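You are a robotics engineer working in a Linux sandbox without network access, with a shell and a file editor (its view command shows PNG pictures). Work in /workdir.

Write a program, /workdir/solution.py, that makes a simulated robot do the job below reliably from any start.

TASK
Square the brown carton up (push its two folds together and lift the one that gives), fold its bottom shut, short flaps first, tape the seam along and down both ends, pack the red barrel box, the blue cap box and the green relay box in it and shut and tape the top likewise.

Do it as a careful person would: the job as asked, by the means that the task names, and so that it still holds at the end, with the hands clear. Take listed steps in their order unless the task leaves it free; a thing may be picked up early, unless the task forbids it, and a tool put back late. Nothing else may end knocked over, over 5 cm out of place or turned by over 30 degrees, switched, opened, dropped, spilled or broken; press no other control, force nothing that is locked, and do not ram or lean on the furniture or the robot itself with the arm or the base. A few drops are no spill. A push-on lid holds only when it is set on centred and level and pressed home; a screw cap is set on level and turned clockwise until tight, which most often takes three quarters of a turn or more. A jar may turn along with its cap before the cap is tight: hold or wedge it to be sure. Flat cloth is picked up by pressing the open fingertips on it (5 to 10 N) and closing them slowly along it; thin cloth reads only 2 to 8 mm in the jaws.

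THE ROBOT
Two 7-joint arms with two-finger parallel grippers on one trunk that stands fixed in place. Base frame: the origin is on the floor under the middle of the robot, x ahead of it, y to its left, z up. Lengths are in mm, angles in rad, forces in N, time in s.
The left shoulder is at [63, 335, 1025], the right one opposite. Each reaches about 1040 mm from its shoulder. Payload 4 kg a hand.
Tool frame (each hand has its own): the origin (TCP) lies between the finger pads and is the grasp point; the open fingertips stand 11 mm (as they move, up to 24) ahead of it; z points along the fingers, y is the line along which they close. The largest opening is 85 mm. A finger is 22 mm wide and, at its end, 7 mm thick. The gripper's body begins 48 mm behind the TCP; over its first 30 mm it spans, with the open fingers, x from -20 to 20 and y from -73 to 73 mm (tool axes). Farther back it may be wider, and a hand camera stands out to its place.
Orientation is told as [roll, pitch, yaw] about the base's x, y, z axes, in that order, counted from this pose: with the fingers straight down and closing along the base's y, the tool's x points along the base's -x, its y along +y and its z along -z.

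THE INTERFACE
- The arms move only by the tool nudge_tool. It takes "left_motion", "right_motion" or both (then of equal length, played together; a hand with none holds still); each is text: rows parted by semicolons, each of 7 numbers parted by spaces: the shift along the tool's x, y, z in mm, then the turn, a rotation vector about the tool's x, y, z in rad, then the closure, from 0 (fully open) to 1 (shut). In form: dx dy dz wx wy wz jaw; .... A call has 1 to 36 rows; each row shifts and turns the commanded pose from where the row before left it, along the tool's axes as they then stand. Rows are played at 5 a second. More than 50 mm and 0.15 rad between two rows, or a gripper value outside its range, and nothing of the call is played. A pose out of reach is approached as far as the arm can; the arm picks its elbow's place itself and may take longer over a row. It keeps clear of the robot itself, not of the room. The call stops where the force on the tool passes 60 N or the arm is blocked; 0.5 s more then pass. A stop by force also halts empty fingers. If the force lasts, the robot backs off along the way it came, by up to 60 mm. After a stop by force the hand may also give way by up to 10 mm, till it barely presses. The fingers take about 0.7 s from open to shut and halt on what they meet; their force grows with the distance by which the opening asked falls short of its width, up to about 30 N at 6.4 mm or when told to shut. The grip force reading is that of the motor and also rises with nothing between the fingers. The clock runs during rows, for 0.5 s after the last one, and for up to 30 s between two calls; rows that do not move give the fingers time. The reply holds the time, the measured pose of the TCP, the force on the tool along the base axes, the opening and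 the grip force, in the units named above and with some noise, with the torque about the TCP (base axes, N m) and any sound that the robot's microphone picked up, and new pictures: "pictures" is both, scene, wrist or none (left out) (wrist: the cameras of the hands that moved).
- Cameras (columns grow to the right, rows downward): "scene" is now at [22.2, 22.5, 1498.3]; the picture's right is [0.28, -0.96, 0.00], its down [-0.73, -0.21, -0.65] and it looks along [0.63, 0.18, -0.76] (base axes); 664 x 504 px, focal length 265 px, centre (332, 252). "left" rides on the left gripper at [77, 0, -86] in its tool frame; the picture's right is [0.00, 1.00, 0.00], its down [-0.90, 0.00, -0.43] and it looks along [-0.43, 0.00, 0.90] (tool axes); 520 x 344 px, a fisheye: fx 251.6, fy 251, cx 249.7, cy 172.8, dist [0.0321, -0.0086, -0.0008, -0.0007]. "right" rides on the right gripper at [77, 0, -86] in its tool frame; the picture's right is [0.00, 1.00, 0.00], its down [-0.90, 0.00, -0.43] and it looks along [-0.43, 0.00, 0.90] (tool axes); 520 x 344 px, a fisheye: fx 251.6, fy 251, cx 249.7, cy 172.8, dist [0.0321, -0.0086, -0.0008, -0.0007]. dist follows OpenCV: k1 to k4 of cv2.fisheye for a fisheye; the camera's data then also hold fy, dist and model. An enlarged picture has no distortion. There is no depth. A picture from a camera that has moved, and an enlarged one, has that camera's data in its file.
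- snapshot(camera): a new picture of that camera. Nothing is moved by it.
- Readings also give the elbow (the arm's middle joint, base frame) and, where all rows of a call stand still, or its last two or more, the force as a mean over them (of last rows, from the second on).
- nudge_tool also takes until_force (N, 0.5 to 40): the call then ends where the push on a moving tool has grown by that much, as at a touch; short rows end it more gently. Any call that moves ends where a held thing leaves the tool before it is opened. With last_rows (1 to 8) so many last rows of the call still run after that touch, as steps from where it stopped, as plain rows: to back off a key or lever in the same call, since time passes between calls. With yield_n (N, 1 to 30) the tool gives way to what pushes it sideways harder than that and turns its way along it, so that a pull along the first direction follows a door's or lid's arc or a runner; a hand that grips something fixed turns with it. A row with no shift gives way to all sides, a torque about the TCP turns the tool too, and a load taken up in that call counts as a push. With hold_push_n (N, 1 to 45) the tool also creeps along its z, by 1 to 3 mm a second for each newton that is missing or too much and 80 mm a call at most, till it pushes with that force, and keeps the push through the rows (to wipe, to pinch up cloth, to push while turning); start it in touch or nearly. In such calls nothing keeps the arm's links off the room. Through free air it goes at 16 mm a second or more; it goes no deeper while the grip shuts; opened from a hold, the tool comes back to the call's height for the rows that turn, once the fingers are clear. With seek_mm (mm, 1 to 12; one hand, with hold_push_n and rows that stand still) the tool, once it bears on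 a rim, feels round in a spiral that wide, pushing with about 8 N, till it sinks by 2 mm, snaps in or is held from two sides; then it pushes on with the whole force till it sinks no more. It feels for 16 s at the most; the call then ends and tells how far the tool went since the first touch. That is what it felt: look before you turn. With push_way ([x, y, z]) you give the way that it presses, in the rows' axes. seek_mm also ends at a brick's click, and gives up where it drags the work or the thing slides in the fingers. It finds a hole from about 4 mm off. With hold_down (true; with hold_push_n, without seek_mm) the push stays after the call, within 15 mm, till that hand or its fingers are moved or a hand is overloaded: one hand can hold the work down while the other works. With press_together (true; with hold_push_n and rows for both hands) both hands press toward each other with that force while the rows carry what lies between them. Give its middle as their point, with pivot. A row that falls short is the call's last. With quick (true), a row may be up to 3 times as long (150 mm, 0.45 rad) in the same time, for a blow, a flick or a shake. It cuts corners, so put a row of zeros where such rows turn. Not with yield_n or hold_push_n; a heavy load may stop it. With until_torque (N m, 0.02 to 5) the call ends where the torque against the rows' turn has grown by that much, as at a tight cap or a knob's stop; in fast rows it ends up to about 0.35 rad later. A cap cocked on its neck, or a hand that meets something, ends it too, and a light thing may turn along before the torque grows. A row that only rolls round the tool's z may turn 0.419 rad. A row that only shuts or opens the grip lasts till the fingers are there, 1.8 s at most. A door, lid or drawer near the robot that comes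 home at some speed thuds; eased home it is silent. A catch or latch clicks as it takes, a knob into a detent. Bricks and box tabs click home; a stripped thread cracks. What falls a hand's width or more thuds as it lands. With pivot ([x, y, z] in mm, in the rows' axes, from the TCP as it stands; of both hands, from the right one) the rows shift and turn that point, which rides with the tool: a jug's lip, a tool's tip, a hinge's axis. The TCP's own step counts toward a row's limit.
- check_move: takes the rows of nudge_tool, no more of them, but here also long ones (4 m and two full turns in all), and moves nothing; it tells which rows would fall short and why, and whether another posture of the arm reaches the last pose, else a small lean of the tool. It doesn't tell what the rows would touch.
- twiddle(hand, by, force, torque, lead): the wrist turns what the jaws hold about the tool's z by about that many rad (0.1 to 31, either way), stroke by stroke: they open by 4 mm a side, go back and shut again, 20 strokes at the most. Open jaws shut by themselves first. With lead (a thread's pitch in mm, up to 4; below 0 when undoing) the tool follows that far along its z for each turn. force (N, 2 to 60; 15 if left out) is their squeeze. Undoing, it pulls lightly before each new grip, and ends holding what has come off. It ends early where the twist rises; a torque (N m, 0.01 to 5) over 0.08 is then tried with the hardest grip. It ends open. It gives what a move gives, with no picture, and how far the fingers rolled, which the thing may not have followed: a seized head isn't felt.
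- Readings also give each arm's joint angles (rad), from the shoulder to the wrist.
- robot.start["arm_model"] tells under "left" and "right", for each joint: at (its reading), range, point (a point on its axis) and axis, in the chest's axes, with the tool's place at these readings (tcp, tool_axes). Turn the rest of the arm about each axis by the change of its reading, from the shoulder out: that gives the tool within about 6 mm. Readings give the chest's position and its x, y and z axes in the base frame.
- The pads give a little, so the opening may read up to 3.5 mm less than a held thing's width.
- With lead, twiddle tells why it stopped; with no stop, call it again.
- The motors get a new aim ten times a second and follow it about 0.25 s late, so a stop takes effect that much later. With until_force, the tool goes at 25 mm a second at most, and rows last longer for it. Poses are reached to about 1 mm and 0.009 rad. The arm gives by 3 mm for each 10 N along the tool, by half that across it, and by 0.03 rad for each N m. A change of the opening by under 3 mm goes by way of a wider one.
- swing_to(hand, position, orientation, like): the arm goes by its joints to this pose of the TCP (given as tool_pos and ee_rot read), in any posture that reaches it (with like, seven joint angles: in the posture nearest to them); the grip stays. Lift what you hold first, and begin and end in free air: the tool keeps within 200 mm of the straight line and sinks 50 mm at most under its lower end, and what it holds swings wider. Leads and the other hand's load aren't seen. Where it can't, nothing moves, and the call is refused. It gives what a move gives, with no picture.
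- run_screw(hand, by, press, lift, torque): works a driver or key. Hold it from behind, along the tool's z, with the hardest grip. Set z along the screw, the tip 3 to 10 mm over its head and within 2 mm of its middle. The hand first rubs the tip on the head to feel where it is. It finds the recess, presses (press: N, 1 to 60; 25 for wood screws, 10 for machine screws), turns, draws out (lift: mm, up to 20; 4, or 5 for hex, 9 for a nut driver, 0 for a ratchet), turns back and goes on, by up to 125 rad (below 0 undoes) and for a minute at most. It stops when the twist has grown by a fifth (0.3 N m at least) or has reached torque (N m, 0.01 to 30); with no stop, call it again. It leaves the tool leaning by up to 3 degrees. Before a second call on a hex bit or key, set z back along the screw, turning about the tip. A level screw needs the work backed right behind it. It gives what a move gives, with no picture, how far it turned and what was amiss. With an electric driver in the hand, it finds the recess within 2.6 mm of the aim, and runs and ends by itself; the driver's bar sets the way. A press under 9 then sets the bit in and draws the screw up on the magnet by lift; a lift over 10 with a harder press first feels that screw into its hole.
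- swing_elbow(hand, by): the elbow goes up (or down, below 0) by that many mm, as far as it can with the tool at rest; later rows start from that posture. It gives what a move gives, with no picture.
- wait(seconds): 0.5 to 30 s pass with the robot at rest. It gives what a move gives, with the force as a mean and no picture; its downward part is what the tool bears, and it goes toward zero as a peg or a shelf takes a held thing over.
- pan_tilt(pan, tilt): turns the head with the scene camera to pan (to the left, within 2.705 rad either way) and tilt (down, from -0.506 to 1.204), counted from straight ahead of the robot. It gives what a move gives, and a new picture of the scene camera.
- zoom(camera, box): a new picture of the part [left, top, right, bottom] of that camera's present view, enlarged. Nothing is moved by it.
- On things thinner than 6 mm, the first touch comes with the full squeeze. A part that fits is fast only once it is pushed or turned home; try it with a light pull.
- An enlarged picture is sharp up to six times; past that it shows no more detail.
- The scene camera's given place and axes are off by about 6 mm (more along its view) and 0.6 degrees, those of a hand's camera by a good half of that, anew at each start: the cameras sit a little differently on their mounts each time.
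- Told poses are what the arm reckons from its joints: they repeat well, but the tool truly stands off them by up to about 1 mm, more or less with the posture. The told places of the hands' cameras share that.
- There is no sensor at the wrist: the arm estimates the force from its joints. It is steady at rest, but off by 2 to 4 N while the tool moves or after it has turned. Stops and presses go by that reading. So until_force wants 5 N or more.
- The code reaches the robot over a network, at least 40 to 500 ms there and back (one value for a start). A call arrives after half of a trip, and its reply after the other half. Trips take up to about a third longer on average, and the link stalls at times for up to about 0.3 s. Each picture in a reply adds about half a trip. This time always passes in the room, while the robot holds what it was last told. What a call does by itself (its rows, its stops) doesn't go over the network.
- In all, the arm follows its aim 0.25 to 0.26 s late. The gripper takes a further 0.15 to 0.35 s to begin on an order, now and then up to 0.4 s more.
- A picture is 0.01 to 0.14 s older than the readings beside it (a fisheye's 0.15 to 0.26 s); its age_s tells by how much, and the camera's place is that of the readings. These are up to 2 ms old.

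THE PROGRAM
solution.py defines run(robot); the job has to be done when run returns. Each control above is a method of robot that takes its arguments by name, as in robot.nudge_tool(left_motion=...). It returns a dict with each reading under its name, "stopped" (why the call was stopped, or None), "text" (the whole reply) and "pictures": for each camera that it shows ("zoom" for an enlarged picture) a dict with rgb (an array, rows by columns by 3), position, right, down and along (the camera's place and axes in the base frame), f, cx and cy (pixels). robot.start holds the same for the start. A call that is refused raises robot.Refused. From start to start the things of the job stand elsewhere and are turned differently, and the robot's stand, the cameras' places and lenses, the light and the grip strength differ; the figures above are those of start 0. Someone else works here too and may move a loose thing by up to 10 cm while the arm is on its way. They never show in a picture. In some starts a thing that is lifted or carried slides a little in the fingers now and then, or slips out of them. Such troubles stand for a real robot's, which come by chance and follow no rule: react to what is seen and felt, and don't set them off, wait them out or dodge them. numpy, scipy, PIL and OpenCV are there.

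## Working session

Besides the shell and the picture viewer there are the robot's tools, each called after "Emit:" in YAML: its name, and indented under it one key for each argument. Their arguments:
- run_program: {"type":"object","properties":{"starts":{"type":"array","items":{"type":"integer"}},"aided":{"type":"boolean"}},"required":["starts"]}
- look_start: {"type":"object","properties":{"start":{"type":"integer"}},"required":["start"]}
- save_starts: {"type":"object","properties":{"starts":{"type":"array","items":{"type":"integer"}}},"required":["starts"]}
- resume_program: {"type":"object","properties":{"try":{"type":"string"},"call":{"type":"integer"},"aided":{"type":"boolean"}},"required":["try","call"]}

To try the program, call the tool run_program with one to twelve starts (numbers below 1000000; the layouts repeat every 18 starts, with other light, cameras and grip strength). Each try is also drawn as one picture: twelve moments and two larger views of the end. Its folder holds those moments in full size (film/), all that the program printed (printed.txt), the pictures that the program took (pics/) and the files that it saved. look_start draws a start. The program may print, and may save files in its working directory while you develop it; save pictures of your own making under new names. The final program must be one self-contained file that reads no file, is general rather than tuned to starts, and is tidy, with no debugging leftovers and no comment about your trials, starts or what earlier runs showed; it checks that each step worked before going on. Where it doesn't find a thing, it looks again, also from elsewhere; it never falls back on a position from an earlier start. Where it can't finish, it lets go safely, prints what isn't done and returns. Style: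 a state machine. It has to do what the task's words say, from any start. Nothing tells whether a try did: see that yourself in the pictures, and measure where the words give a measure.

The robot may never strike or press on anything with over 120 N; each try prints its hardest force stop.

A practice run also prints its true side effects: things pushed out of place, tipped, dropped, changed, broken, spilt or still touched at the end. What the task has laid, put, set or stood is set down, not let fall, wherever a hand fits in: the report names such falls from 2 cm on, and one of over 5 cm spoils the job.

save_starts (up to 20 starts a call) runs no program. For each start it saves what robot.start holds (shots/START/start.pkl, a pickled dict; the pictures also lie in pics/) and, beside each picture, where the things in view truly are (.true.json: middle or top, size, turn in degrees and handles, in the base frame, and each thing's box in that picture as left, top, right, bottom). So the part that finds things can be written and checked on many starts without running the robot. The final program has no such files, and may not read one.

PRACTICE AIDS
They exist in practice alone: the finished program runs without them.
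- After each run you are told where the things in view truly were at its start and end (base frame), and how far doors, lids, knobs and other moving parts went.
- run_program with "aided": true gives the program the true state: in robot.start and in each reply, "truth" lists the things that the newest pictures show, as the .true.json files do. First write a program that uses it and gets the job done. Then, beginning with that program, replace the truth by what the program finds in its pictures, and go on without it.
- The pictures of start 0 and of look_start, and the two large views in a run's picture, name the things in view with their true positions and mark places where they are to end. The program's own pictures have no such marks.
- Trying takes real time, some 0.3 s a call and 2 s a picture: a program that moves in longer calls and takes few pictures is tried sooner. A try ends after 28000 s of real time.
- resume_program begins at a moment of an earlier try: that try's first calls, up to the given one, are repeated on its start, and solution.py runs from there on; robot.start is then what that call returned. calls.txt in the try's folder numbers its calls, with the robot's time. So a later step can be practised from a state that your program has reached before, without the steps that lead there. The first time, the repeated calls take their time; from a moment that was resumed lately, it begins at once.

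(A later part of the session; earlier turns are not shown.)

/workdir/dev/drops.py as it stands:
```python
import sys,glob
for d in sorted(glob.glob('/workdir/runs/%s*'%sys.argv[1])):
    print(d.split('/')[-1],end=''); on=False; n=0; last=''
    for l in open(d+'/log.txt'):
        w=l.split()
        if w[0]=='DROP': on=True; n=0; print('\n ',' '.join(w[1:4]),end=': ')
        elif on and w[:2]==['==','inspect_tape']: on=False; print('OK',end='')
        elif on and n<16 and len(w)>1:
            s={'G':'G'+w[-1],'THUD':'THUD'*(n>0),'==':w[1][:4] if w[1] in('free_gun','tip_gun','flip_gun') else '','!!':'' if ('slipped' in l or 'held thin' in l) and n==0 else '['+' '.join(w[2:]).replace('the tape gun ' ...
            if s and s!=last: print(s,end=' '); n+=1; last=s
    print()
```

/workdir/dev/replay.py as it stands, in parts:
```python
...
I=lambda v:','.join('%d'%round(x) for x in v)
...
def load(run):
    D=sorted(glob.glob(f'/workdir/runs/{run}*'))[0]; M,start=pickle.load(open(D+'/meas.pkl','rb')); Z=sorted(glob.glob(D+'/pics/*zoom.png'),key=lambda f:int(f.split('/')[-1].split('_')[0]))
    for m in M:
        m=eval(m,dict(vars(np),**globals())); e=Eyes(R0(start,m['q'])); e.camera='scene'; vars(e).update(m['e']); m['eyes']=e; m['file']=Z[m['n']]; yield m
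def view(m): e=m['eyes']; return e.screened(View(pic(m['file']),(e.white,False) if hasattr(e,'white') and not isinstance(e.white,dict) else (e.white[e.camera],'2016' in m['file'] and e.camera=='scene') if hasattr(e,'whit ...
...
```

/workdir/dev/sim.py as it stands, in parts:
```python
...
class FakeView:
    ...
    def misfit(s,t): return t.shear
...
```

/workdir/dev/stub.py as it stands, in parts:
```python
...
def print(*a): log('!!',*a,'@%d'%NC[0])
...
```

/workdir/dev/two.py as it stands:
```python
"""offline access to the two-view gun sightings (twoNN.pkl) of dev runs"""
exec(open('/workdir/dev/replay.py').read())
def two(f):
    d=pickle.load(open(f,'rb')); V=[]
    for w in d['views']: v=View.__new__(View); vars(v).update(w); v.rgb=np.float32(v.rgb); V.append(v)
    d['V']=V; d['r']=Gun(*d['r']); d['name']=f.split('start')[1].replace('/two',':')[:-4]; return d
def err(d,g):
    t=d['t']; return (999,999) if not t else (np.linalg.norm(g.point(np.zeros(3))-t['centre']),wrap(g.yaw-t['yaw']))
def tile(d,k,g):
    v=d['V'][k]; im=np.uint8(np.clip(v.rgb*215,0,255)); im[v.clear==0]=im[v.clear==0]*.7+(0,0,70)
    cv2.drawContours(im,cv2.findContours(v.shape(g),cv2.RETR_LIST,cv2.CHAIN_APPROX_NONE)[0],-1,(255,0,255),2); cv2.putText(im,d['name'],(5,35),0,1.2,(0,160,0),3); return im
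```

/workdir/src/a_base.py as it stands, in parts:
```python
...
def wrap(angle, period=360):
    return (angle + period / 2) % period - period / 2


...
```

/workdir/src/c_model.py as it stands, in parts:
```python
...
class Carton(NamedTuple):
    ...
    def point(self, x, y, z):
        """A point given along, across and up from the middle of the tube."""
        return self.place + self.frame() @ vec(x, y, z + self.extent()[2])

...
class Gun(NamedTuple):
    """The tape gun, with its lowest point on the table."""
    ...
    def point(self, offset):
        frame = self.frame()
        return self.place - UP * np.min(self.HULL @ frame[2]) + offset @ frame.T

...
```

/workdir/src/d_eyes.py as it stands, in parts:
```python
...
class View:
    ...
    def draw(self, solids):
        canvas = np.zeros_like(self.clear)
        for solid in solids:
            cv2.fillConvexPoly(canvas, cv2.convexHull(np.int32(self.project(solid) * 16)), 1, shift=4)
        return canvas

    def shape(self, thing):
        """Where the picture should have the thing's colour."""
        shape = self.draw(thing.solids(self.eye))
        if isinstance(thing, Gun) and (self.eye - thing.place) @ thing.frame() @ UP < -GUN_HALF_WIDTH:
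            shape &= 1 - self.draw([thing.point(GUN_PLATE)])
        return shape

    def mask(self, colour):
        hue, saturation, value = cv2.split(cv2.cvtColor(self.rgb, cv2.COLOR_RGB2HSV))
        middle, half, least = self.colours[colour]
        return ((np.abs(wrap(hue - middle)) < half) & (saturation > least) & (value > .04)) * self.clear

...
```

View /workdir/pics/m.png

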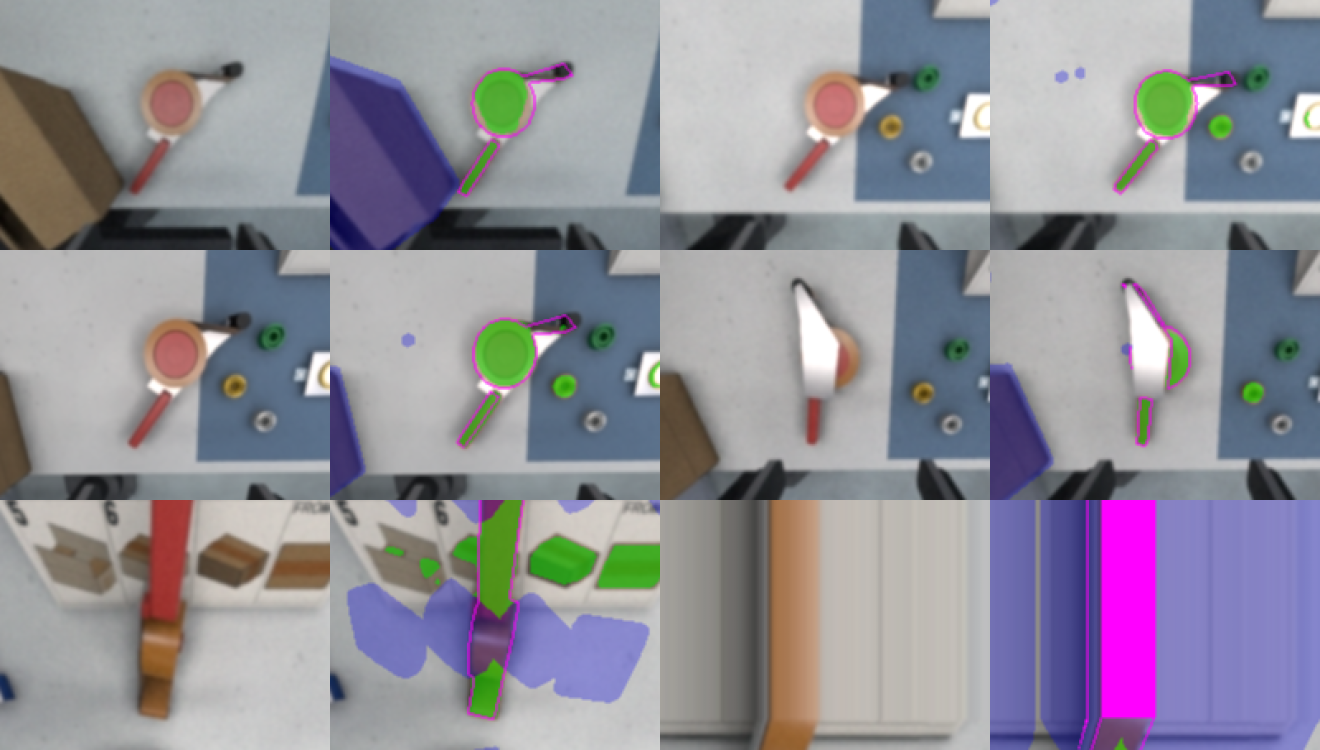

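```bash
cd /workdir && diff -q solution.py bak/solution100.py; ls runs | tail -3; sed -n 1,128p src/a_base.py | grep -n "GUN\|ROLL" 
```

```text
102_start7214
102_start7215
102_start7218
82:GUN_ROLLER = vec(141.5, -50.5, 0)
83:GUN_ROLL = vec(37, 7.5, 0)
84:GUN_GRIP = vec(-47, -17, 4)
85:GUN_NECK, GUN_HEEL = vec(-60, -17, -2), vec(-128, -17, 0)
86:GUN_PLATE = vec((-38, 27, -29), (70, 23, -29), (153, -56, -29), (-38, -34, -29))
87:GUN_HALF_WIDTH = 29.0
88:GUN_RESTS = ((0, 0), (90, -7), (180, -3.3), (270, -21), (270, 50))  # roll and pitch
89:ROLLER_RADIUS, ROLL_RADIUS = 12.0, 55.0
90:GUN_HAND = turn(LEFT, 18) @ axes(-UP, AHEAD)
91:GUN_UPRIGHT = np.column_stack([-UP, AHEAD, -LEFT])
92:GUN_WIDTHS = vec(18, 25)
```

```bash
cd /workdir && python3 dev/drops.py 102 | cut -c1-230; grep -n -B8 -A3 "free_gun" runs/102_start7201/log.txt | sed -n 1,40p | cut -c1-200
```

```text
102_start2016
  tape 1 13/14: G921,-113,-27,168,17 [row 2 (right han] [is not to be see] G564,-199,-1,200,-8 [is not well betw] [done: tape the b] 
102_start7201
  tape 0 9/12: G561,-163,-143,0,0 free [row 6 (right han] G562,-173,-149,0,0 free [row 6 (right han] G562,-172,-149,0,0 free [row 6 (right han] G562,-172,-149,0,0 free [row 6 (right han] G562,-172,-149,0,0 free [row 6 (right han] 
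102_start7204
  tape 1 1/14: G895,-149,-59,180,-3 [row 5 (right han] G621,-152,-144,0,0 free [row 6 (right han] G637,-172,-159,0,0 [row 2 (right han] G638,-170,-159,0,0 [row 2 (right han] G639,-168,-159,0,0 [row 2 (right han] G639,-167,-158,0,0
  tape 2 2/5: G710,22,128,207,-36 [is not well betw] G800,-2,252,180,-3 G641,-448,542,0,0 G557,-429,443,0,0 OK
  tape 1 4/14: G761,-157,261,180,-3 G559,-429,360,180,-3 flip G540,-441,386,0,0 OK
  tape 3 7/7: [has slid in the ] 
  lay_gun_down 1 5/14: G709,-79,225,0,0 G556,-426,327,0,0 OK
102_start7207
  tape 2 3/5: G652,48,-134,267,37 G457,-431,-35,270,-21 G457,-432,11,270,-21 tip_ G472,-533,-33,0,0 OK
  tape 0 7/13: G562,-132,-148,0,0 G458,-432,-48,0,0 OK
  tape 1 6/14: 
  tape 0 5/9: [has slid in the ] 
  lay_gun_down 1 15/16: G628,-171,-125,270,-21 G459,-428,-24,270,-21 G456,-431,10,270,-21 tip_ G468,-529,-12,0,0 OK
102_start7210
  tape 0 12/12: G732,-356,-142,180,-3 G654,-376,-42,180,-3 G657,-378,9,180,-3 flip G522,-396,26,0,0 OK
  tape 1 12/14: G861,-124,185,270,-21 [is not well betw] G878,-91,178,0,0 [is not well betw] G867,-133,112,0,0 [is not well betw] G868,-133,113,0,0 [is not well betw] [done: tape the b] 
102_start7211
  tape 2 1/5: [swing_to was ref] G772,131,-132,0,0 G685,-68,-132,0,0 G562,-331,-31,0,0 OK
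  tape 3 4/7: G772,-2,179,265,32 G560,-339,81,270,-21 G563,-330,10,270,-21 tip_ G571,-431,-36,0,0 OK
  tape 2 4/5: G785,-18,199,257,25 G556,-319,299,270,-21 G561,-331,371,270,-21 tip_ G571,-446,346,0,0 OK
  tape 2 5/5: [is not to be see] G678,6,238,180,-3 G559,-330,338,180,-3 G561,-330,370,180,-3 flip [the load slipped] G741,-408,441,0,0 OK
102_start7214
  tape 1 13/14: G591,148,5,180,-3 [row 2 (left hand] G665,147,-157,-10,11 G598,-57,-155,0,0 G461,-431,-55,0,0 OK
  tape 1 3/14: G616,-192,-126,180,-3 G454,-429,-26,180,-3 G459,-430,10,180,-3 flip G948,49,52,291,41 [row 6 (right han] G973,36,160,270,-21 [row 1 (right han] G935,56,7,4,27 [row 6 (right han] G525,-450,25,0,0 OK
  tape 0 5/13: G481,-311,164,180,-3 G457,-434,64,180,-3 G457,-431,10,180,-3 flip G524,-452,25,0,0 OK
  tape 0 11/13: G635,-127,-138,270,-21 G462,-432,-36,270,-21 G458,-431,10,270,-21 tip_ G884,95,55,247,47 [row 2 (right han] G469,-531,-36,0,0 OK
  lay_gun_down 1 3/14: G319,-209,-155,0,0 free [row 6 (right han] G324,-210,-154,0,0 free G334,-253,-187,0,0 G456,-435,-287,0,0 OK
102_start7215
  tape 1 6/14: G647,-189,-97,270,-21 free [row 6 (right han] G652,-211,-95,270,-21 free G678,-225,-121,270,-21 G560,-432,-20,270,-21 G558,-433,10,270,-21 tip_ G569,-548,-15,0,0 OK
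  tape 1 6/14: 
  tape 1 9/9: G676,-69,43,270,50 free G684,-82,72,270,50 G544,-433,12,270,-21 tip_ G895,-228,-117,270,50 [is not well betw] G553,-535,-40,0,0 OK
  tape 1 12/14: G801,-131,167,267,66 [is not well betw] G815,-136,169,270,50 G553,-449,72,270,-21 G559,-431,11,270,-21 tip_ G571,-546,-14,0,0 OK
102_start7218
  tape 0 4/13: G539,-272,167,270,-21 G608,-329,67,270,-21 G610,-330,11,270,-21 tip_ G622,-433,-13,0,0 OK
  tape 1 3/14: G733,-153,199,270,-21 G610,-333,299,270,-21 G612,-329,370,270,-21 tip_ G964,-107,545,299,31 [a pose is out of] G868,-46,674,332,47 [is not well betw] G620,-429,685,0,0 OK
  tape 3 3/7: G776,86,599,0,0 G965,-85,580,87,58 [a pose is out of] G711,-86,601,0,0 G609,-330,702,0,0 OK
  tape 0 11/13: G902,-9,638,131,18 [is not well betw] G763,-276,516,270,-21 G612,-324,416,270,-21 G609,-330,371,270,-21 tip_ G613,-436,324,0,0 OK
  lay_gun_down 1 1/15: G911,-16,281,140,17 [a pose is out of] G283,-204,160,90,-7 THUD [the load slipped] G896,-6,271,69,19 [is not well betw] G850,-10,439,-71,-59 [is not well betw] [done: tape the b] 
49-!! fetch_gun: stopped (left hand): the held thing left the tool; the commanded pose is now the measured one @182
50-== recover 182
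51-== fetch_gun 183
52-  see m invert 431,-81,19,-2,92,58 m0.12 e1,-1,0
53-  DOWN 745,-44,-85,93,9 m0.43 m0.64 t556,-171,769,-144,0
54-  DOWN 559,-167,-144,-9,0 m0.12 m0.28 t556,-171,769,-144,0
55-  DOWN 561,-163,-143,0,0 m0.15 m0.38 t556,-171,769,-144,0
56-  G 561,-163,-143,0,0
57:== free_gun 206
58:  STOP 209 free_gun:5/push_gun:3 stopped in row 6 (right hand): the force on the tool changed
59:  AT free_gun:5/push_gun:3
60:!! free_gun: stopped in row 6 (right hand): the force on the tool changed by as much as was asked; the commanded pose now lies on the row's line, as far along as the tool got @209
61-== recover 209
62-== fetch_gun 210
63-  see m invert 427,-78,21,-2,92,62 m0.10 e2,0,0
64-  SEE m orange 562,-173,-149,0,0 m0.14 e6,-2,-5
65-  G 562,-173,-149,0,0
66:== free_gun 214
67:  STOP 217 free_gun:5/push_gun:3 stopped in row 6 (right hand): the force on the tool changed
68:  AT free_gun:5/push_gun:3
69:!! free_gun: stopped in row 6 (right hand): the force on the tool changed by as much as was asked; the commanded pose now lies on the row's line, as far along as the tool got @217
70-== recover 217
71-== fetch_gun 218
72-  see m invert 426,-78,20,-2,92,61 m0.10 e2,0,-1
73-  see m orange 562,-172,-149,0,0 m0.14 e5,-1,-5
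74-  G 562,-172,-149,0,0
75:== free_gun 222
76:  STOP 225 free_gun:5/push_gun:3 stopped in row 6 (right hand): the force on the tool changed
77:  AT free_gun:5/push_gun:3
78:!! free_gun: stopped in row 6 (right hand): the force on the tool changed by as much as was asked; the commanded pose now lies on the row's line, as far along as the tool got @225
79-== recover 225
80-== fetch_gun 226
81-  see m invert 426,-79,20,-2,92,61 m0.10 e2,-1,-1
82-  see m orange 562,-172,-149,0,0 m0.14 e5,-1,-5
83-  G 562,-172,-149,0,0
84:== free_gun 230
85:  STOP 233 free_gun:5/push_gun:3 stopped in row 6 (right hand): the force on the tool changed
86:  AT free_gun:5/push_gun:3
87:!! free_gun: stopped in row 6 (right hand): the force on the tool changed by as much as was asked; the commanded pose now lies on the row's line, as far along as the tool got @233
88-== recover 233
```

```bash
cd /workdir && cat > /tmp/t2.py <<'EOF'
exec(open('/workdir/dev/two.py').read())
F=sorted(glob.glob('/workdir/runs/102*/two*.pkl'))
rows=[]
for f in F:
    d=two(f); g=d['r']; e=err(d,g)
    hv=d['V'][0]
    hand=hv.draw([g.point(Gun.PARTS[2])]); red=(hv.mask('red')*hand).sum()/max(1,(hand*hv.clear).sum())
    rows.append((d['name'],I(d['spot'][:2]),I([*g.place[:2],*g[1:]]),e[0],e[1],hv.misfit(g),d['V'][1].misfit(g) if len(d['V'])>1 else -1,red,(hand*hv.clear).sum()/max(1,hand.sum()),np.linalg.norm((g.place-d['spot'])[:2])))
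good=[r for r in rows if r[3]<15 and abs(r[4])<10]; bad=[r for r in rows if r not in good and r[7]>.4]
for r in sorted(bad,key=lambda r:r[5]): print('%s %s > %s e %.0f %.0f mh %.2f ms %.2f red %.2f vis %.1f d %.0f'%r)
EOF
python3 /tmp/t2.py
```

```text
7218:13 514,-107 > 776,85,599,1,-3 e 999 999 mh 0.10 ms 0.18 red 0.82 vis 0.8 d 324
7207:01 457,-262 > 652,48,-134,267,37 e 999 999 mh 0.11 ms 0.19 red 0.95 vis 0.8 d 366
7218:03 546,-281 > 733,-153,198,270,-21 e 999 999 mh 0.12 ms 0.13 red 0.85 vis 0.4 d 227
7215:25 794,-138 > 813,-137,169,274,52 e 999 999 mh 0.13 ms 0.25 red 0.97 vis 0.6 d 19
7211:08 748,25 > 772,-2,179,265,32 e 999 999 mh 0.13 ms 0.30 red 0.99 vis 0.6 d 36
7204:15 445,24 > 704,-78,223,6,-2 e 999 999 mh 0.15 ms 0.32 red 0.98 vis 0.4 d 278
7215:08 482,-173 > 677,-69,44,270,49 e 999 999 mh 0.16 ms 0.17 red 0.93 vis 1.0 d 221
7214:07 444,178 > 465,-483,-42,270,-4 e 58 -2 mh 0.23 ms 1.00 red 0.71 vis 1.0 d 661
7211:01 542,121 > 770,131,-133,7,-2 e 999 999 mh 0.23 ms 0.19 red 0.89 vis 1.0 d 228
7214:05 443,177 > 464,-489,-40,270,-7 e 52 0 mh 0.24 ms 1.00 red 0.71 vis 1.0 d 667
7218:17 693,-148 > 710,-85,600,2,0 e 999 999 mh 0.25 ms 0.37 red 0.89 vis 1.0 d 65
7211:14 583,-442 > 785,-18,199,257,25 e 999 999 mh 0.25 ms 1.00 red 0.96 vis 0.9 d 469
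7210:03 491,162 > 531,-312,37,61,6 e 102 12 mh 0.34 ms 1.00 red 0.62 vis 1.0 d 475
7214:49 477,186 > 513,-578,108,-4,-9 e 66 144 mh 0.34 ms 1.00 red 1.00 vis 1.0 d 764
7218:29 246,-192 > 283,-200,160,98,-6 e 64 -1 mh 0.34 ms 0.20 red 0.93 vis 1.0 d 38
7211:03 392,355 > 638,-6,-161,-47,-29 e 999 999 mh 0.38 ms 1.00 red 0.85 vis 1.0 d 437
7211:02 765,126 > 681,-68,-133,4,-1 e 999 999 mh 0.40 ms 0.22 red 0.68 vis 0.7 d 212
7210:09 873,-99 > 918,-157,322,-20,11 e 999 999 mh 0.40 ms 0.58 red 0.76 vis 0.5 d 73
7210:08 835,25 > 916,-154,320,-22,7 e 999 999 mh 0.42 ms 0.54 red 0.77 vis 0.5 d 196
7210:11 797,-121 > 914,-145,318,-14,-8 e 999 999 mh 0.45 ms 0.54 red 0.68 vis 0.6 d 119
7211:06 678,-43 > 683,-68,-133,2,-1 e 999 999 mh 0.45 ms 0.13 red 0.88 vis 1.0 d 25
7210:10 885,-205 > 921,-156,324,-3,13 e 999 999 mh 0.45 ms 0.56 red 0.72 vis 0.5 d 60
7207:15 450,-305 > 647,-148,-120,108,-9 e 26 5 mh 0.49 ms 0.52 red 0.74 vis 0.7 d 253
7207:03 313,209 > 313,-292,157,317,42 e 294 -169 mh 0.56 ms 1.00 red 0.72 vis 1.0 d 501
```

```bash
cd /workdir && grep -n "def drag_box" -A26 src/e_job.py; grep -n "^def axes" -A8 src/a_base.py; grep -n "^def tips_at" -A8 src/a_base.py; grep -n "^def beyond" -A6 src/*.py; grep -n "    def beyond" -A4 src/c_model.py | head -6; grep -n "    def move" -A62 src/b_rig.py; grep -n "def leaning" -A14 src/b_rig.py
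```

```text
668:    def drag_box(self):
669-        """Press the fingertips on the next box, and draw it to the nearest place with room and reach."""
670-        rig, box = self.rig, self.loose[0]
671-        front = min(box.place[0], self.taping_spot[0] - 80)
672-        goals = [box._replace(place=box.place + turn(UP, angle) @ LEFT * length)
673-                 for length in range(40, 241, 20) for angle in range(0, 360, 30)]
674-        goal = max((goal for goal in goals if goal.place[0] >= front), key=lambda goal: min(self.room_at(goal), 20))
675-        outward = self.carton.beyond(box.place)
676-        lean = unit(outward) if 0 < np.linalg.norm(outward) < 90 else -AHEAD
677-        press = tips_at(box.place + (box.size()[2] - 3) * UP, axes(-UP - .47 * lean, AHEAD), SHUT)
678-        rig.swing('left', press.moved(190 * UP))
679-        rig.go('left', press.moved(30 * UP), guard=15)
680-        self.eyes.confirm(box)
681-        rig.go('left', press, press.moved(goal.place - box.place), step=8)
682-        self.loose[0] = goal
683-        return self.take_box
684-
685-    def look_inside(self):
686-        """Look in the carton for a box that is not on the table, and take it up again."""
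687-        rig, box = self.rig, self.loose[0]
688-        rig.swing('left', self.in_carton(0, 200, .3).moved(-30 * AHEAD))
689-        view, floor = self.eyes.from_hand('left'), self.carton.place + FLOOR * UP
690-        view.clear = view.draw(self.carton.solids(view.eye)[:1])
691-        if np.sum(view.mask(box.colour)) < 200 * view.scale(floor) ** 2:
692-            print(f'look_inside: the {box.name} is not to be seen')
693-            return self.take_box
694-        box = view.fit_near(floor + 20 * UP, 140, box._replace(place=floor).on_each_side())
71:def axes(z, x):
72-    """The orientation with this z axis and its x axis nearest to x."""
73-    z = unit(z)
74-    x = unit(x - z * (x @ z))
75-    return np.column_stack([x, np.cross(z, x), z])
76-
77-
78-AHEAD, LEFT, UP = np.eye(3)
79-NEUTRAL = axes(-UP, -AHEAD)
126:def tips_at(point, R, jaw, edge=0):
127-    """The pose with the fingertips, or their edge toward tool x, at a point."""
128-    return Pose(point - R @ vec(11 * edge, 0, reach_of_tips(jaw)), R, jaw)
src/c_model.py:7:def beyond(thing, half_sizes, point):
src/c_model.py-8-    """The level way from a thing's outline to a point; zero if the point is within it."""
src/c_model.py-9-    frame, half = turn(UP, thing.yaw), vec(*half_sizes[:2], np.inf)
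src/c_model.py-10-    local = (point - thing.place) @ frame
src/c_model.py-11-    return frame @ (local - np.clip(local, -half, half))
src/c_model.py-12-
src/c_model.py-13-
58:    def beyond(self, point):
59-        return beyond(self, (HALF_LENGTH, HALF_WIDTH), point)
60-
61-    def toward(self, other, t):
62-        return Carton(self.stance, *(a + (b - a) * t for a, b in zip(self[1:], other[1:])))
--
157:    def move(self, paths, step=30, touch=None, guard=None):
158-        """Pass through the poses at step mm a row.
159-
160-        A push of touch newtons ends the move and gives True; one of guard newtons is a trouble.
161-        """
162-        rows = self.subdivide(paths, step)
163-        options = {'until_force': touch or guard} if touch or guard else {}
164-        while any(rows.values()):
165-            count = min(self.foresee(h, r) for h, r in rows.items())
166-            motions = {h + '_motion': self.text(self.aim[h], r[:count]) for h, r in rows.items()}
167-            stopped = self.call('nudge_tool', **motions, **options)['stopped']
168-            if stopped:
169-                count = self.row_of(stopped)
170-                self.aim = {h: self.measured(h, rows[h][count - 1].jaw if h in rows else None)
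171-                            for h in HANDS}
172-                self.check_loads()
173-                if 'left the tool' not in stopped:
174-                    if touch is None:
175-                        raise Trouble(stopped)
176-                    return True
177-                # Fingertips that only pressed on something have come off it.
178-                rows = self.subdivide({h: r[count - 1:] for h, r in rows.items()}, step + 1)
179-                continue
180-            self.aim.update({h: r[count - 1] for h, r in rows.items()})
181-            self.check_loads()
182-            rows = {h: r[count:] for h, r in rows.items()}
183-            for hand in paths:
184-                if np.linalg.norm(self.lag(hand)) > 12 + np.linalg.norm(self.force(hand)):
185-                    self.aim[hand] = self.measured(hand)
186-                    raise OutOfReach(f'the {hand} hand fell short of its pose')
187-                if rows[hand]:
188-                    self.raise_elbow(hand)
189-        return False
190-
191-    def raise_elbow(self, hand):
192-        if self.arms[hand].swivel(self.joints(hand)) > 11:
193-            self.call('swing_elbow', hand=hand, by=150)
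194-
195-    def check_loads(self):
196-        for hand, width in self.held.items():
197-            if width is not None and self.width(hand) < width / 2:
198-                self.held[hand] = None
199-                raise Trouble(f'the load slipped out of the {hand} hand')
200-
201-    def subdivide(self, paths, step):
202-        """Cut paths of equal length into rows short enough to be played."""
203-        rows, last = {h: [] for h in paths}, dict(self.aim)
204-        for poses in zip(*paths.values()):
205-            goal = dict(zip(paths, poses))
206-            count = 1 + int(max(
207-                max(np.linalg.norm(b.p - last[h].p) / step,
208-                    Rotation.from_matrix(last[h].R.T @ b.R).magnitude() / .14)
209-                for h, b in goal.items()))
210-            for h, b in goal.items():
211-                a = last[h]
212-                rows[h] += [Pose(a.p + (b.p - a.p) * t, blend(a.R, b.R, t), b.jaw)
213-                            for t in np.arange(1, count + 1) / count]
214-            last = goal
215-        return rows
216-
217-    def foresee(self, hand, poses):
218-        """How many rows a hand can play before its elbow has to be raised."""
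219-        arm, q = self.arms[hand], self.joints(hand)
124:    def leaning(self, hand, pose):
125-        """The pose, with the wrist leaning toward the shoulder as far as is needed."""
126-        arm = self.arms[hand]
127-        axis = unit(np.cross(pose.p - arm.shoulder, UP))
128-        poses = (pose._replace(R=turn(axis, lean) @ pose.R) for lean in range(0, 41, 2))
129-        return min(poses, key=lambda leant: max(arm.stretch(leant), 715))
130-
131-    def swing(self, hand, pose, swivel=0):
132-        """Go by the joints through free air, and end with the elbow high."""
133-        arm, pose = self.arms[hand], self.within_reach(hand, pose)
134-        orientation = Rotation.from_matrix(pose.R @ NEUTRAL).as_euler('xyz')
135-        reply = self.call('swing_to', hand=hand, position=pose.p.tolist(),
136-                          orientation=orientation.tolist(),
137-                          like=arm.posture(pose, swivel).tolist())
138-        if reply['stopped']:
```

```bash
cd /workdir && grep -n "G 637,-172" -B4 -A42 runs/102_start7204/log.txt | cut -c1-130 | grep -v "^[0-9]*-  AT\|recover"; grep -n "swing_to was" -B3 runs/102_start7211/log.txt | cut -c1-220; ls runs/102_start7214; grep -n "def swing" -A32 src/b_rig.py
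```

```text
73-== fetch_gun 230
74-  see m invert 473,-63,11,-1,92,57 m0.10 e0,0,-1
75-  SEE m orange 637,-172,-159,0,0 m0.15 e8,-5,-13
76-  SEE m orange 637,-172,-159,0,0 m0.17 e8,-5,-13
77:  G 637,-172,-159,0,0
78-  STOP 239 fetch_gun:22/grip:3 stopped in row 2 (right hand): the force on the tool changed
80-!! fetch_gun: stopped in row 2 (right hand): the force on the tool changed by as much as was asked; the commanded pose now lies
82-== fetch_gun 241
83-  see m invert 473,-63,11,-1,92,57 m0.08 e0,0,-1
84-  SEE m orange 638,-170,-159,0,0 m0.15 e6,-5,-11
85-  G 638,-170,-159,0,0
86-  STOP 250 fetch_gun:22/grip:3 stopped in row 2 (right hand): the force on the tool changed
88-!! fetch_gun: stopped in row 2 (right hand): the force on the tool changed by as much as was asked; the commanded pose now lies
90-== fetch_gun 252
91-  see m invert 473,-63,11,-2,92,56 m0.08 e0,0,-1
92-  SEE m orange 639,-168,-159,0,0 m0.17 e5,-3,-10
93-  G 639,-168,-159,0,0
94-  STOP 261 fetch_gun:22/grip:3 stopped in row 2 (right hand): the force on the tool changed
96-!! fetch_gun: stopped in row 2 (right hand): the force on the tool changed by as much as was asked; the commanded pose now lies
98-== fetch_gun 263
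99-  see m invert 473,-63,11,-1,92,56 m0.08 e1,0,-1
100-  SEE m orange 639,-167,-158,0,0 m0.16 e4,-3,-7
101-  G 639,-167,-158,0,0
102-  INHAND red tape  -110,-35,19 tilt 0 @274 fetch_gun:23/put:3 w22
103-== fetch_gun 277
104-  see m invert 472,-63,11,-1,92,56 m0.08 e-1,0,-1
105-  see m orange 561,-431,-58,0,0 m0.10 e-1,2,0
106-  G 561,-431,-58,0,0
107-  INHAND red tape  10,0,-19 tilt 0 @288 fetch_gun:23/put:3 w22
108-== fetch_gun 289
109-  see m invert 472,-62,11,-1,92,57 m0.07 e0,1,-1
110-  see m orange 560,-428,9,0,0 m0.10 e0,2,-1
111-== inspect_tape 294
112-  C0.24
113-  C0.00
114-!! inspect_tape: the bottom is not wholly taped @295
115-== take_gun 295
116-  see m invert 472,-62,11,-1,92,57 m0.07 e-1,1,-1
117-  see c invert 472,-62,11,-1,92,57 m0.07 e-1,1,-1
118-== take_gun 307
119-  see m invert 474,-85,9,0,92,58 m0.08 e0,1,-1
53-== recover 186
54-== fetch_gun 187
55-  AT fetch_gun:2/look:2
56:!! fetch_gun: swing_to was refused: it found no way there; nothing moved @190
calls.txt
film
film.png
log.txt
meas.pkl
pics
printed.txt
saved.pkl
solution.py
trace.txt
two01.pkl
two02.pkl
two03.pkl
two04.pkl
two05.pkl
two06.pkl
two07.pkl
two08.pkl
two09.pkl
two10.pkl
two11.pkl
two12.pkl
two13.pkl
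two14.pkl
two15.pkl
two16.pkl
two17.pkl
two18.pkl
two19.pkl
two20.pkl
two21.pkl
two22.pkl
two23.pkl
two24.pkl
two25.pkl
two26.pkl
two27.pkl
two28.pkl
two29.pkl
two30.pkl
two31.pkl
two32.pkl
two33.pkl
two34.pkl
two35.pkl
two36.pkl
two37.pkl
two38.pkl
two39.pkl
two40.pkl
two41.pkl
two42.pkl
two43.pkl
two44.pkl
two45.pkl
two46.pkl
two47.pkl
two48.pkl
two49.pkl
two50.pkl
two51.pkl
two52.pkl
two53.pkl
two54.pkl
two55.pkl
two56.pkl
two57.pkl
two58.pkl
131:    def swing(self, hand, pose, swivel=0):
132-        """Go by the joints through free air, and end with the elbow high."""
133-        arm, pose = self.arms[hand], self.within_reach(hand, pose)
134-        orientation = Rotation.from_matrix(pose.R @ NEUTRAL).as_euler('xyz')
135-        reply = self.call('swing_to', hand=hand, position=pose.p.tolist(),
136-                          orientation=orientation.tolist(),
137-                          like=arm.posture(pose, swivel).tolist())
138-        if reply['stopped']:
139-            self.aim = {h: self.measured(h) for h in HANDS}
140-            raise Trouble(reply['stopped'])
141-        self.aim[hand] = pose.gripping(self.aim[hand].jaw)
142-        if pose.jaw != self.aim[hand].jaw:
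143-            self.go(hand, pose)
144-
145-    def go(self, hand, *poses, **options):
146-        return self.move({hand: poses}, **options)
147-
148-    def let_go(self, hand, jaw):
149-        """Open a hand where it is; the robot then stops pushing on the load."""
150-        self.held[hand], self.aim[hand] = None, self.measured(hand)
151-        self.go(hand, self.aim[hand].gripping(jaw))
152-
153-    def both(self, path_of, **options):
154-        """Move the hands together, each along path_of(hand)."""
155-        return self.move({h: path_of(h) for h in HANDS}, **options)
156-
157-    def move(self, paths, step=30, touch=None, guard=None):
158-        """Pass through the poses at step mm a row.
159-
160-        A push of touch newtons ends the move and gives True; one of guard newtons is a trouble.
161-        """
162-        rows = self.subdivide(paths, step)
163-        options = {'until_force': touch or guard} if touch or guard else {}
```

```bash
cd /workdir && for s in 7214 7204 7207 7211 7215; do echo "--- $s"; grep "DROP\|THUD\|== tape\|== lay_gun\|== flip\|== tip" runs/102_start$s/log.txt | awk '{printf "%s %s| ", $1, $2}' | sed 's/== //g; s/lay_gun_down/lay/g' | cut -c1-700; echo; done; cat > /tmp/t4.py <<'EOF'
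exec(open('/workdir/dev/replay.py').read())
rows=[]
for s in (7201,7204,7207,7210,7211,7214,7215,7218):
    for m in load(f'102_start{s}'):
        if isinstance(m['r'],Gun) and m['who']=='measure' and m['m']<.28 and m['eyes'].camera=='scene':
            v=view(m); r,t=m['r'],m['t']; vis=v.clear[v.shape(r)>0].mean()
            rows.append((vis,s,m['state'],I([*r.place[:2],*r[1:]]),m['m'],I([*(r.place-t.place)[:2],wrap(r.yaw-t.yaw)]) if t else '-'))
print(len(rows))
for r in sorted(rows)[:48]: print('%.2f %d %s %s m%.2f e%s'%r)
EOF
python3 /tmp/t4.py
```

```text
--- 7214
tape| THUD 185| tape| THUD 266| tip_gun| tape| DROP tape| THUD 482| tape| DROP tape| THUD 598| flip_gun| tape| DROP tape| THUD 935| flip_gun| tape| DROP tape| THUD 1055| tip_gun| tape| lay| DROP lay| THUD 1273| 

--- 7204
tape| DROP tape| THUD 188| tape| DROP tape| THUD 335| tape| DROP tape| THUD 520| flip_gun| tape| DROP tape| lay| DROP lay| tape| lay| THUD 749| flip_gun| 

--- 7207
tape| DROP tape| THUD 186| tip_gun| tape| DROP tape| THUD 334| tape| DROP tape| DROP tape| lay| DROP lay| THUD 518| tip_gun| tape| lay| 

--- 7211
tape| DROP tape| THUD 184| tape| DROP tape| THUD 327| tip_gun| tape| DROP tape| THUD 484| tip_gun| tape| DROP tape| THUD 633| flip_gun| tape| THUD 916| 

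--- 7215
tape| DROP tape| tip_gun| tape| DROP tape| DROP tape| tip_gun| tape| DROP tape| THUD 591| tip_gun| 

192
0.24 7211 fetch_gun 678,6,238,180,-3 m0.26 e-
0.24 7211 fetch_gun 678,6,238,180,-3 m0.26 e-
0.33 7201 fetch_gun 562,-172,-149,0,0 m0.14 e5,-1,-5
0.33 7201 fetch_gun 562,-172,-149,0,0 m0.14 e5,-1,-5
0.33 7201 fetch_gun 562,-173,-149,0,0 m0.14 e6,-2,-5
0.33 7201 fetch_gun 562,-172,-149,0,0 m0.14 e5,-1,-5
0.33 7201 fetch_gun 562,-172,-149,0,0 m0.14 e5,-1,-5
0.33 7201 fetch_gun 562,-172,-149,0,0 m0.14 e5,-1,-5
0.33 7201 fetch_gun 562,-172,-149,0,0 m0.14 e5,-1,-5
0.33 7201 fetch_gun 562,-172,-149,0,0 m0.14 e5,-1,-5
0.37 7211 fetch_gun 828,-88,13,180,-3 m0.22 e-
0.39 7211 fetch_gun 685,-68,-132,0,0 m0.24 e-
0.40 7211 fetch_gun 685,-68,-132,0,0 m0.16 e-
0.43 7204 fetch_gun 639,-167,-158,0,0 m0.16 e4,-3,-7
0.44 7204 fetch_gun 639,-168,-159,0,0 m0.17 e5,-3,-10
0.45 7204 fetch_gun 638,-170,-159,0,0 m0.15 e6,-5,-11
0.47 7204 fetch_gun 637,-172,-159,0,0 m0.15 e8,-5,-13
0.47 7204 fetch_gun 637,-172,-159,0,0 m0.17 e8,-5,-13
0.65 7215 fetch_gun 652,-212,-95,270,-21 m0.24 e0,-4,2
0.65 7215 fetch_gun 652,-211,-95,270,-21 m0.24 e0,-3,2
0.68 7214 fetch_gun 598,-57,-155,0,0 m0.09 e-
0.69 7214 fetch_gun 880,-153,-128,180,-3 m0.28 e554,56,27
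0.70 7214 fetch_gun 881,-156,-128,180,-3 m0.27 e555,53,27
0.71 7214 fetch_gun 882,-156,-129,180,-3 m0.27 e556,53,26
0.75 7215 fetch_gun 678,-225,-121,270,-21 m0.21 e0,-3,0
0.76 7215 fetch_gun 678,-225,-121,270,-21 m0.21 e0,-3,0
0.76 7215 fetch_gun 560,-432,-20,270,-21 m0.07 e1,1,1
0.85 7218 fetch_gun 620,-429,325,0,0 m0.08 e2,0,1
0.85 7218 fetch_gun 619,-429,325,0,0 m0.09 e1,0,1
0.86 7218 fetch_gun 613,-436,324,0,0 m0.08 e2,0,0
0.86 7218 fetch_gun 613,-435,324,0,0 m0.08 e2,1,0
0.86 7211 fetch_gun 741,-408,441,0,0 m0.15 e-1,1,0
0.87 7218 fetch_gun 613,-436,324,0,0 m0.08 e2,0,0
0.93 7218 fetch_gun 622,-433,-13,0,0 m0.07 e2,1,0
0.93 7218 fetch_gun 622,-433,-13,0,0 m0.07 e2,1,0
0.94 7211 fetch_gun 571,-446,346,0,0 m0.10 e2,0,0
0.94 7211 fetch_gun 571,-446,346,0,0 m0.11 e2,0,0
0.94 7211 fetch_gun 571,-446,347,0,0 m0.11 e2,0,1
0.95 7211 fetch_gun 556,-319,299,270,-21 m0.13 e2,1,0
0.95 7215 fetch_gun 571,-546,-14,0,0 m0.05 e2,-1,0
0.95 7215 fetch_gun 571,-547,-14,0,0 m0.05 e2,-2,0
0.95 7215 fetch_gun 571,-546,-14,0,0 m0.05 e2,-1,0
0.95 7215 fetch_gun 569,-548,-15,0,0 m0.05 e2,-2,0
0.95 7218 fetch_gun 610,-333,299,270,-21 m0.09 e1,2,0
0.95 7215 fetch_gun 569,-547,-15,0,0 m0.05 e2,-1,0
0.96 7215 fetch_gun 569,-548,-15,0,0 m0.05 e2,-2,0
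0.97 7214 fetch_gun 1145,-331,9,270,50 m0.26 e527,-142,136
0.97 7215 fetch_gun 558,-433,10,270,-21 m0.10 e-1,2,0
```

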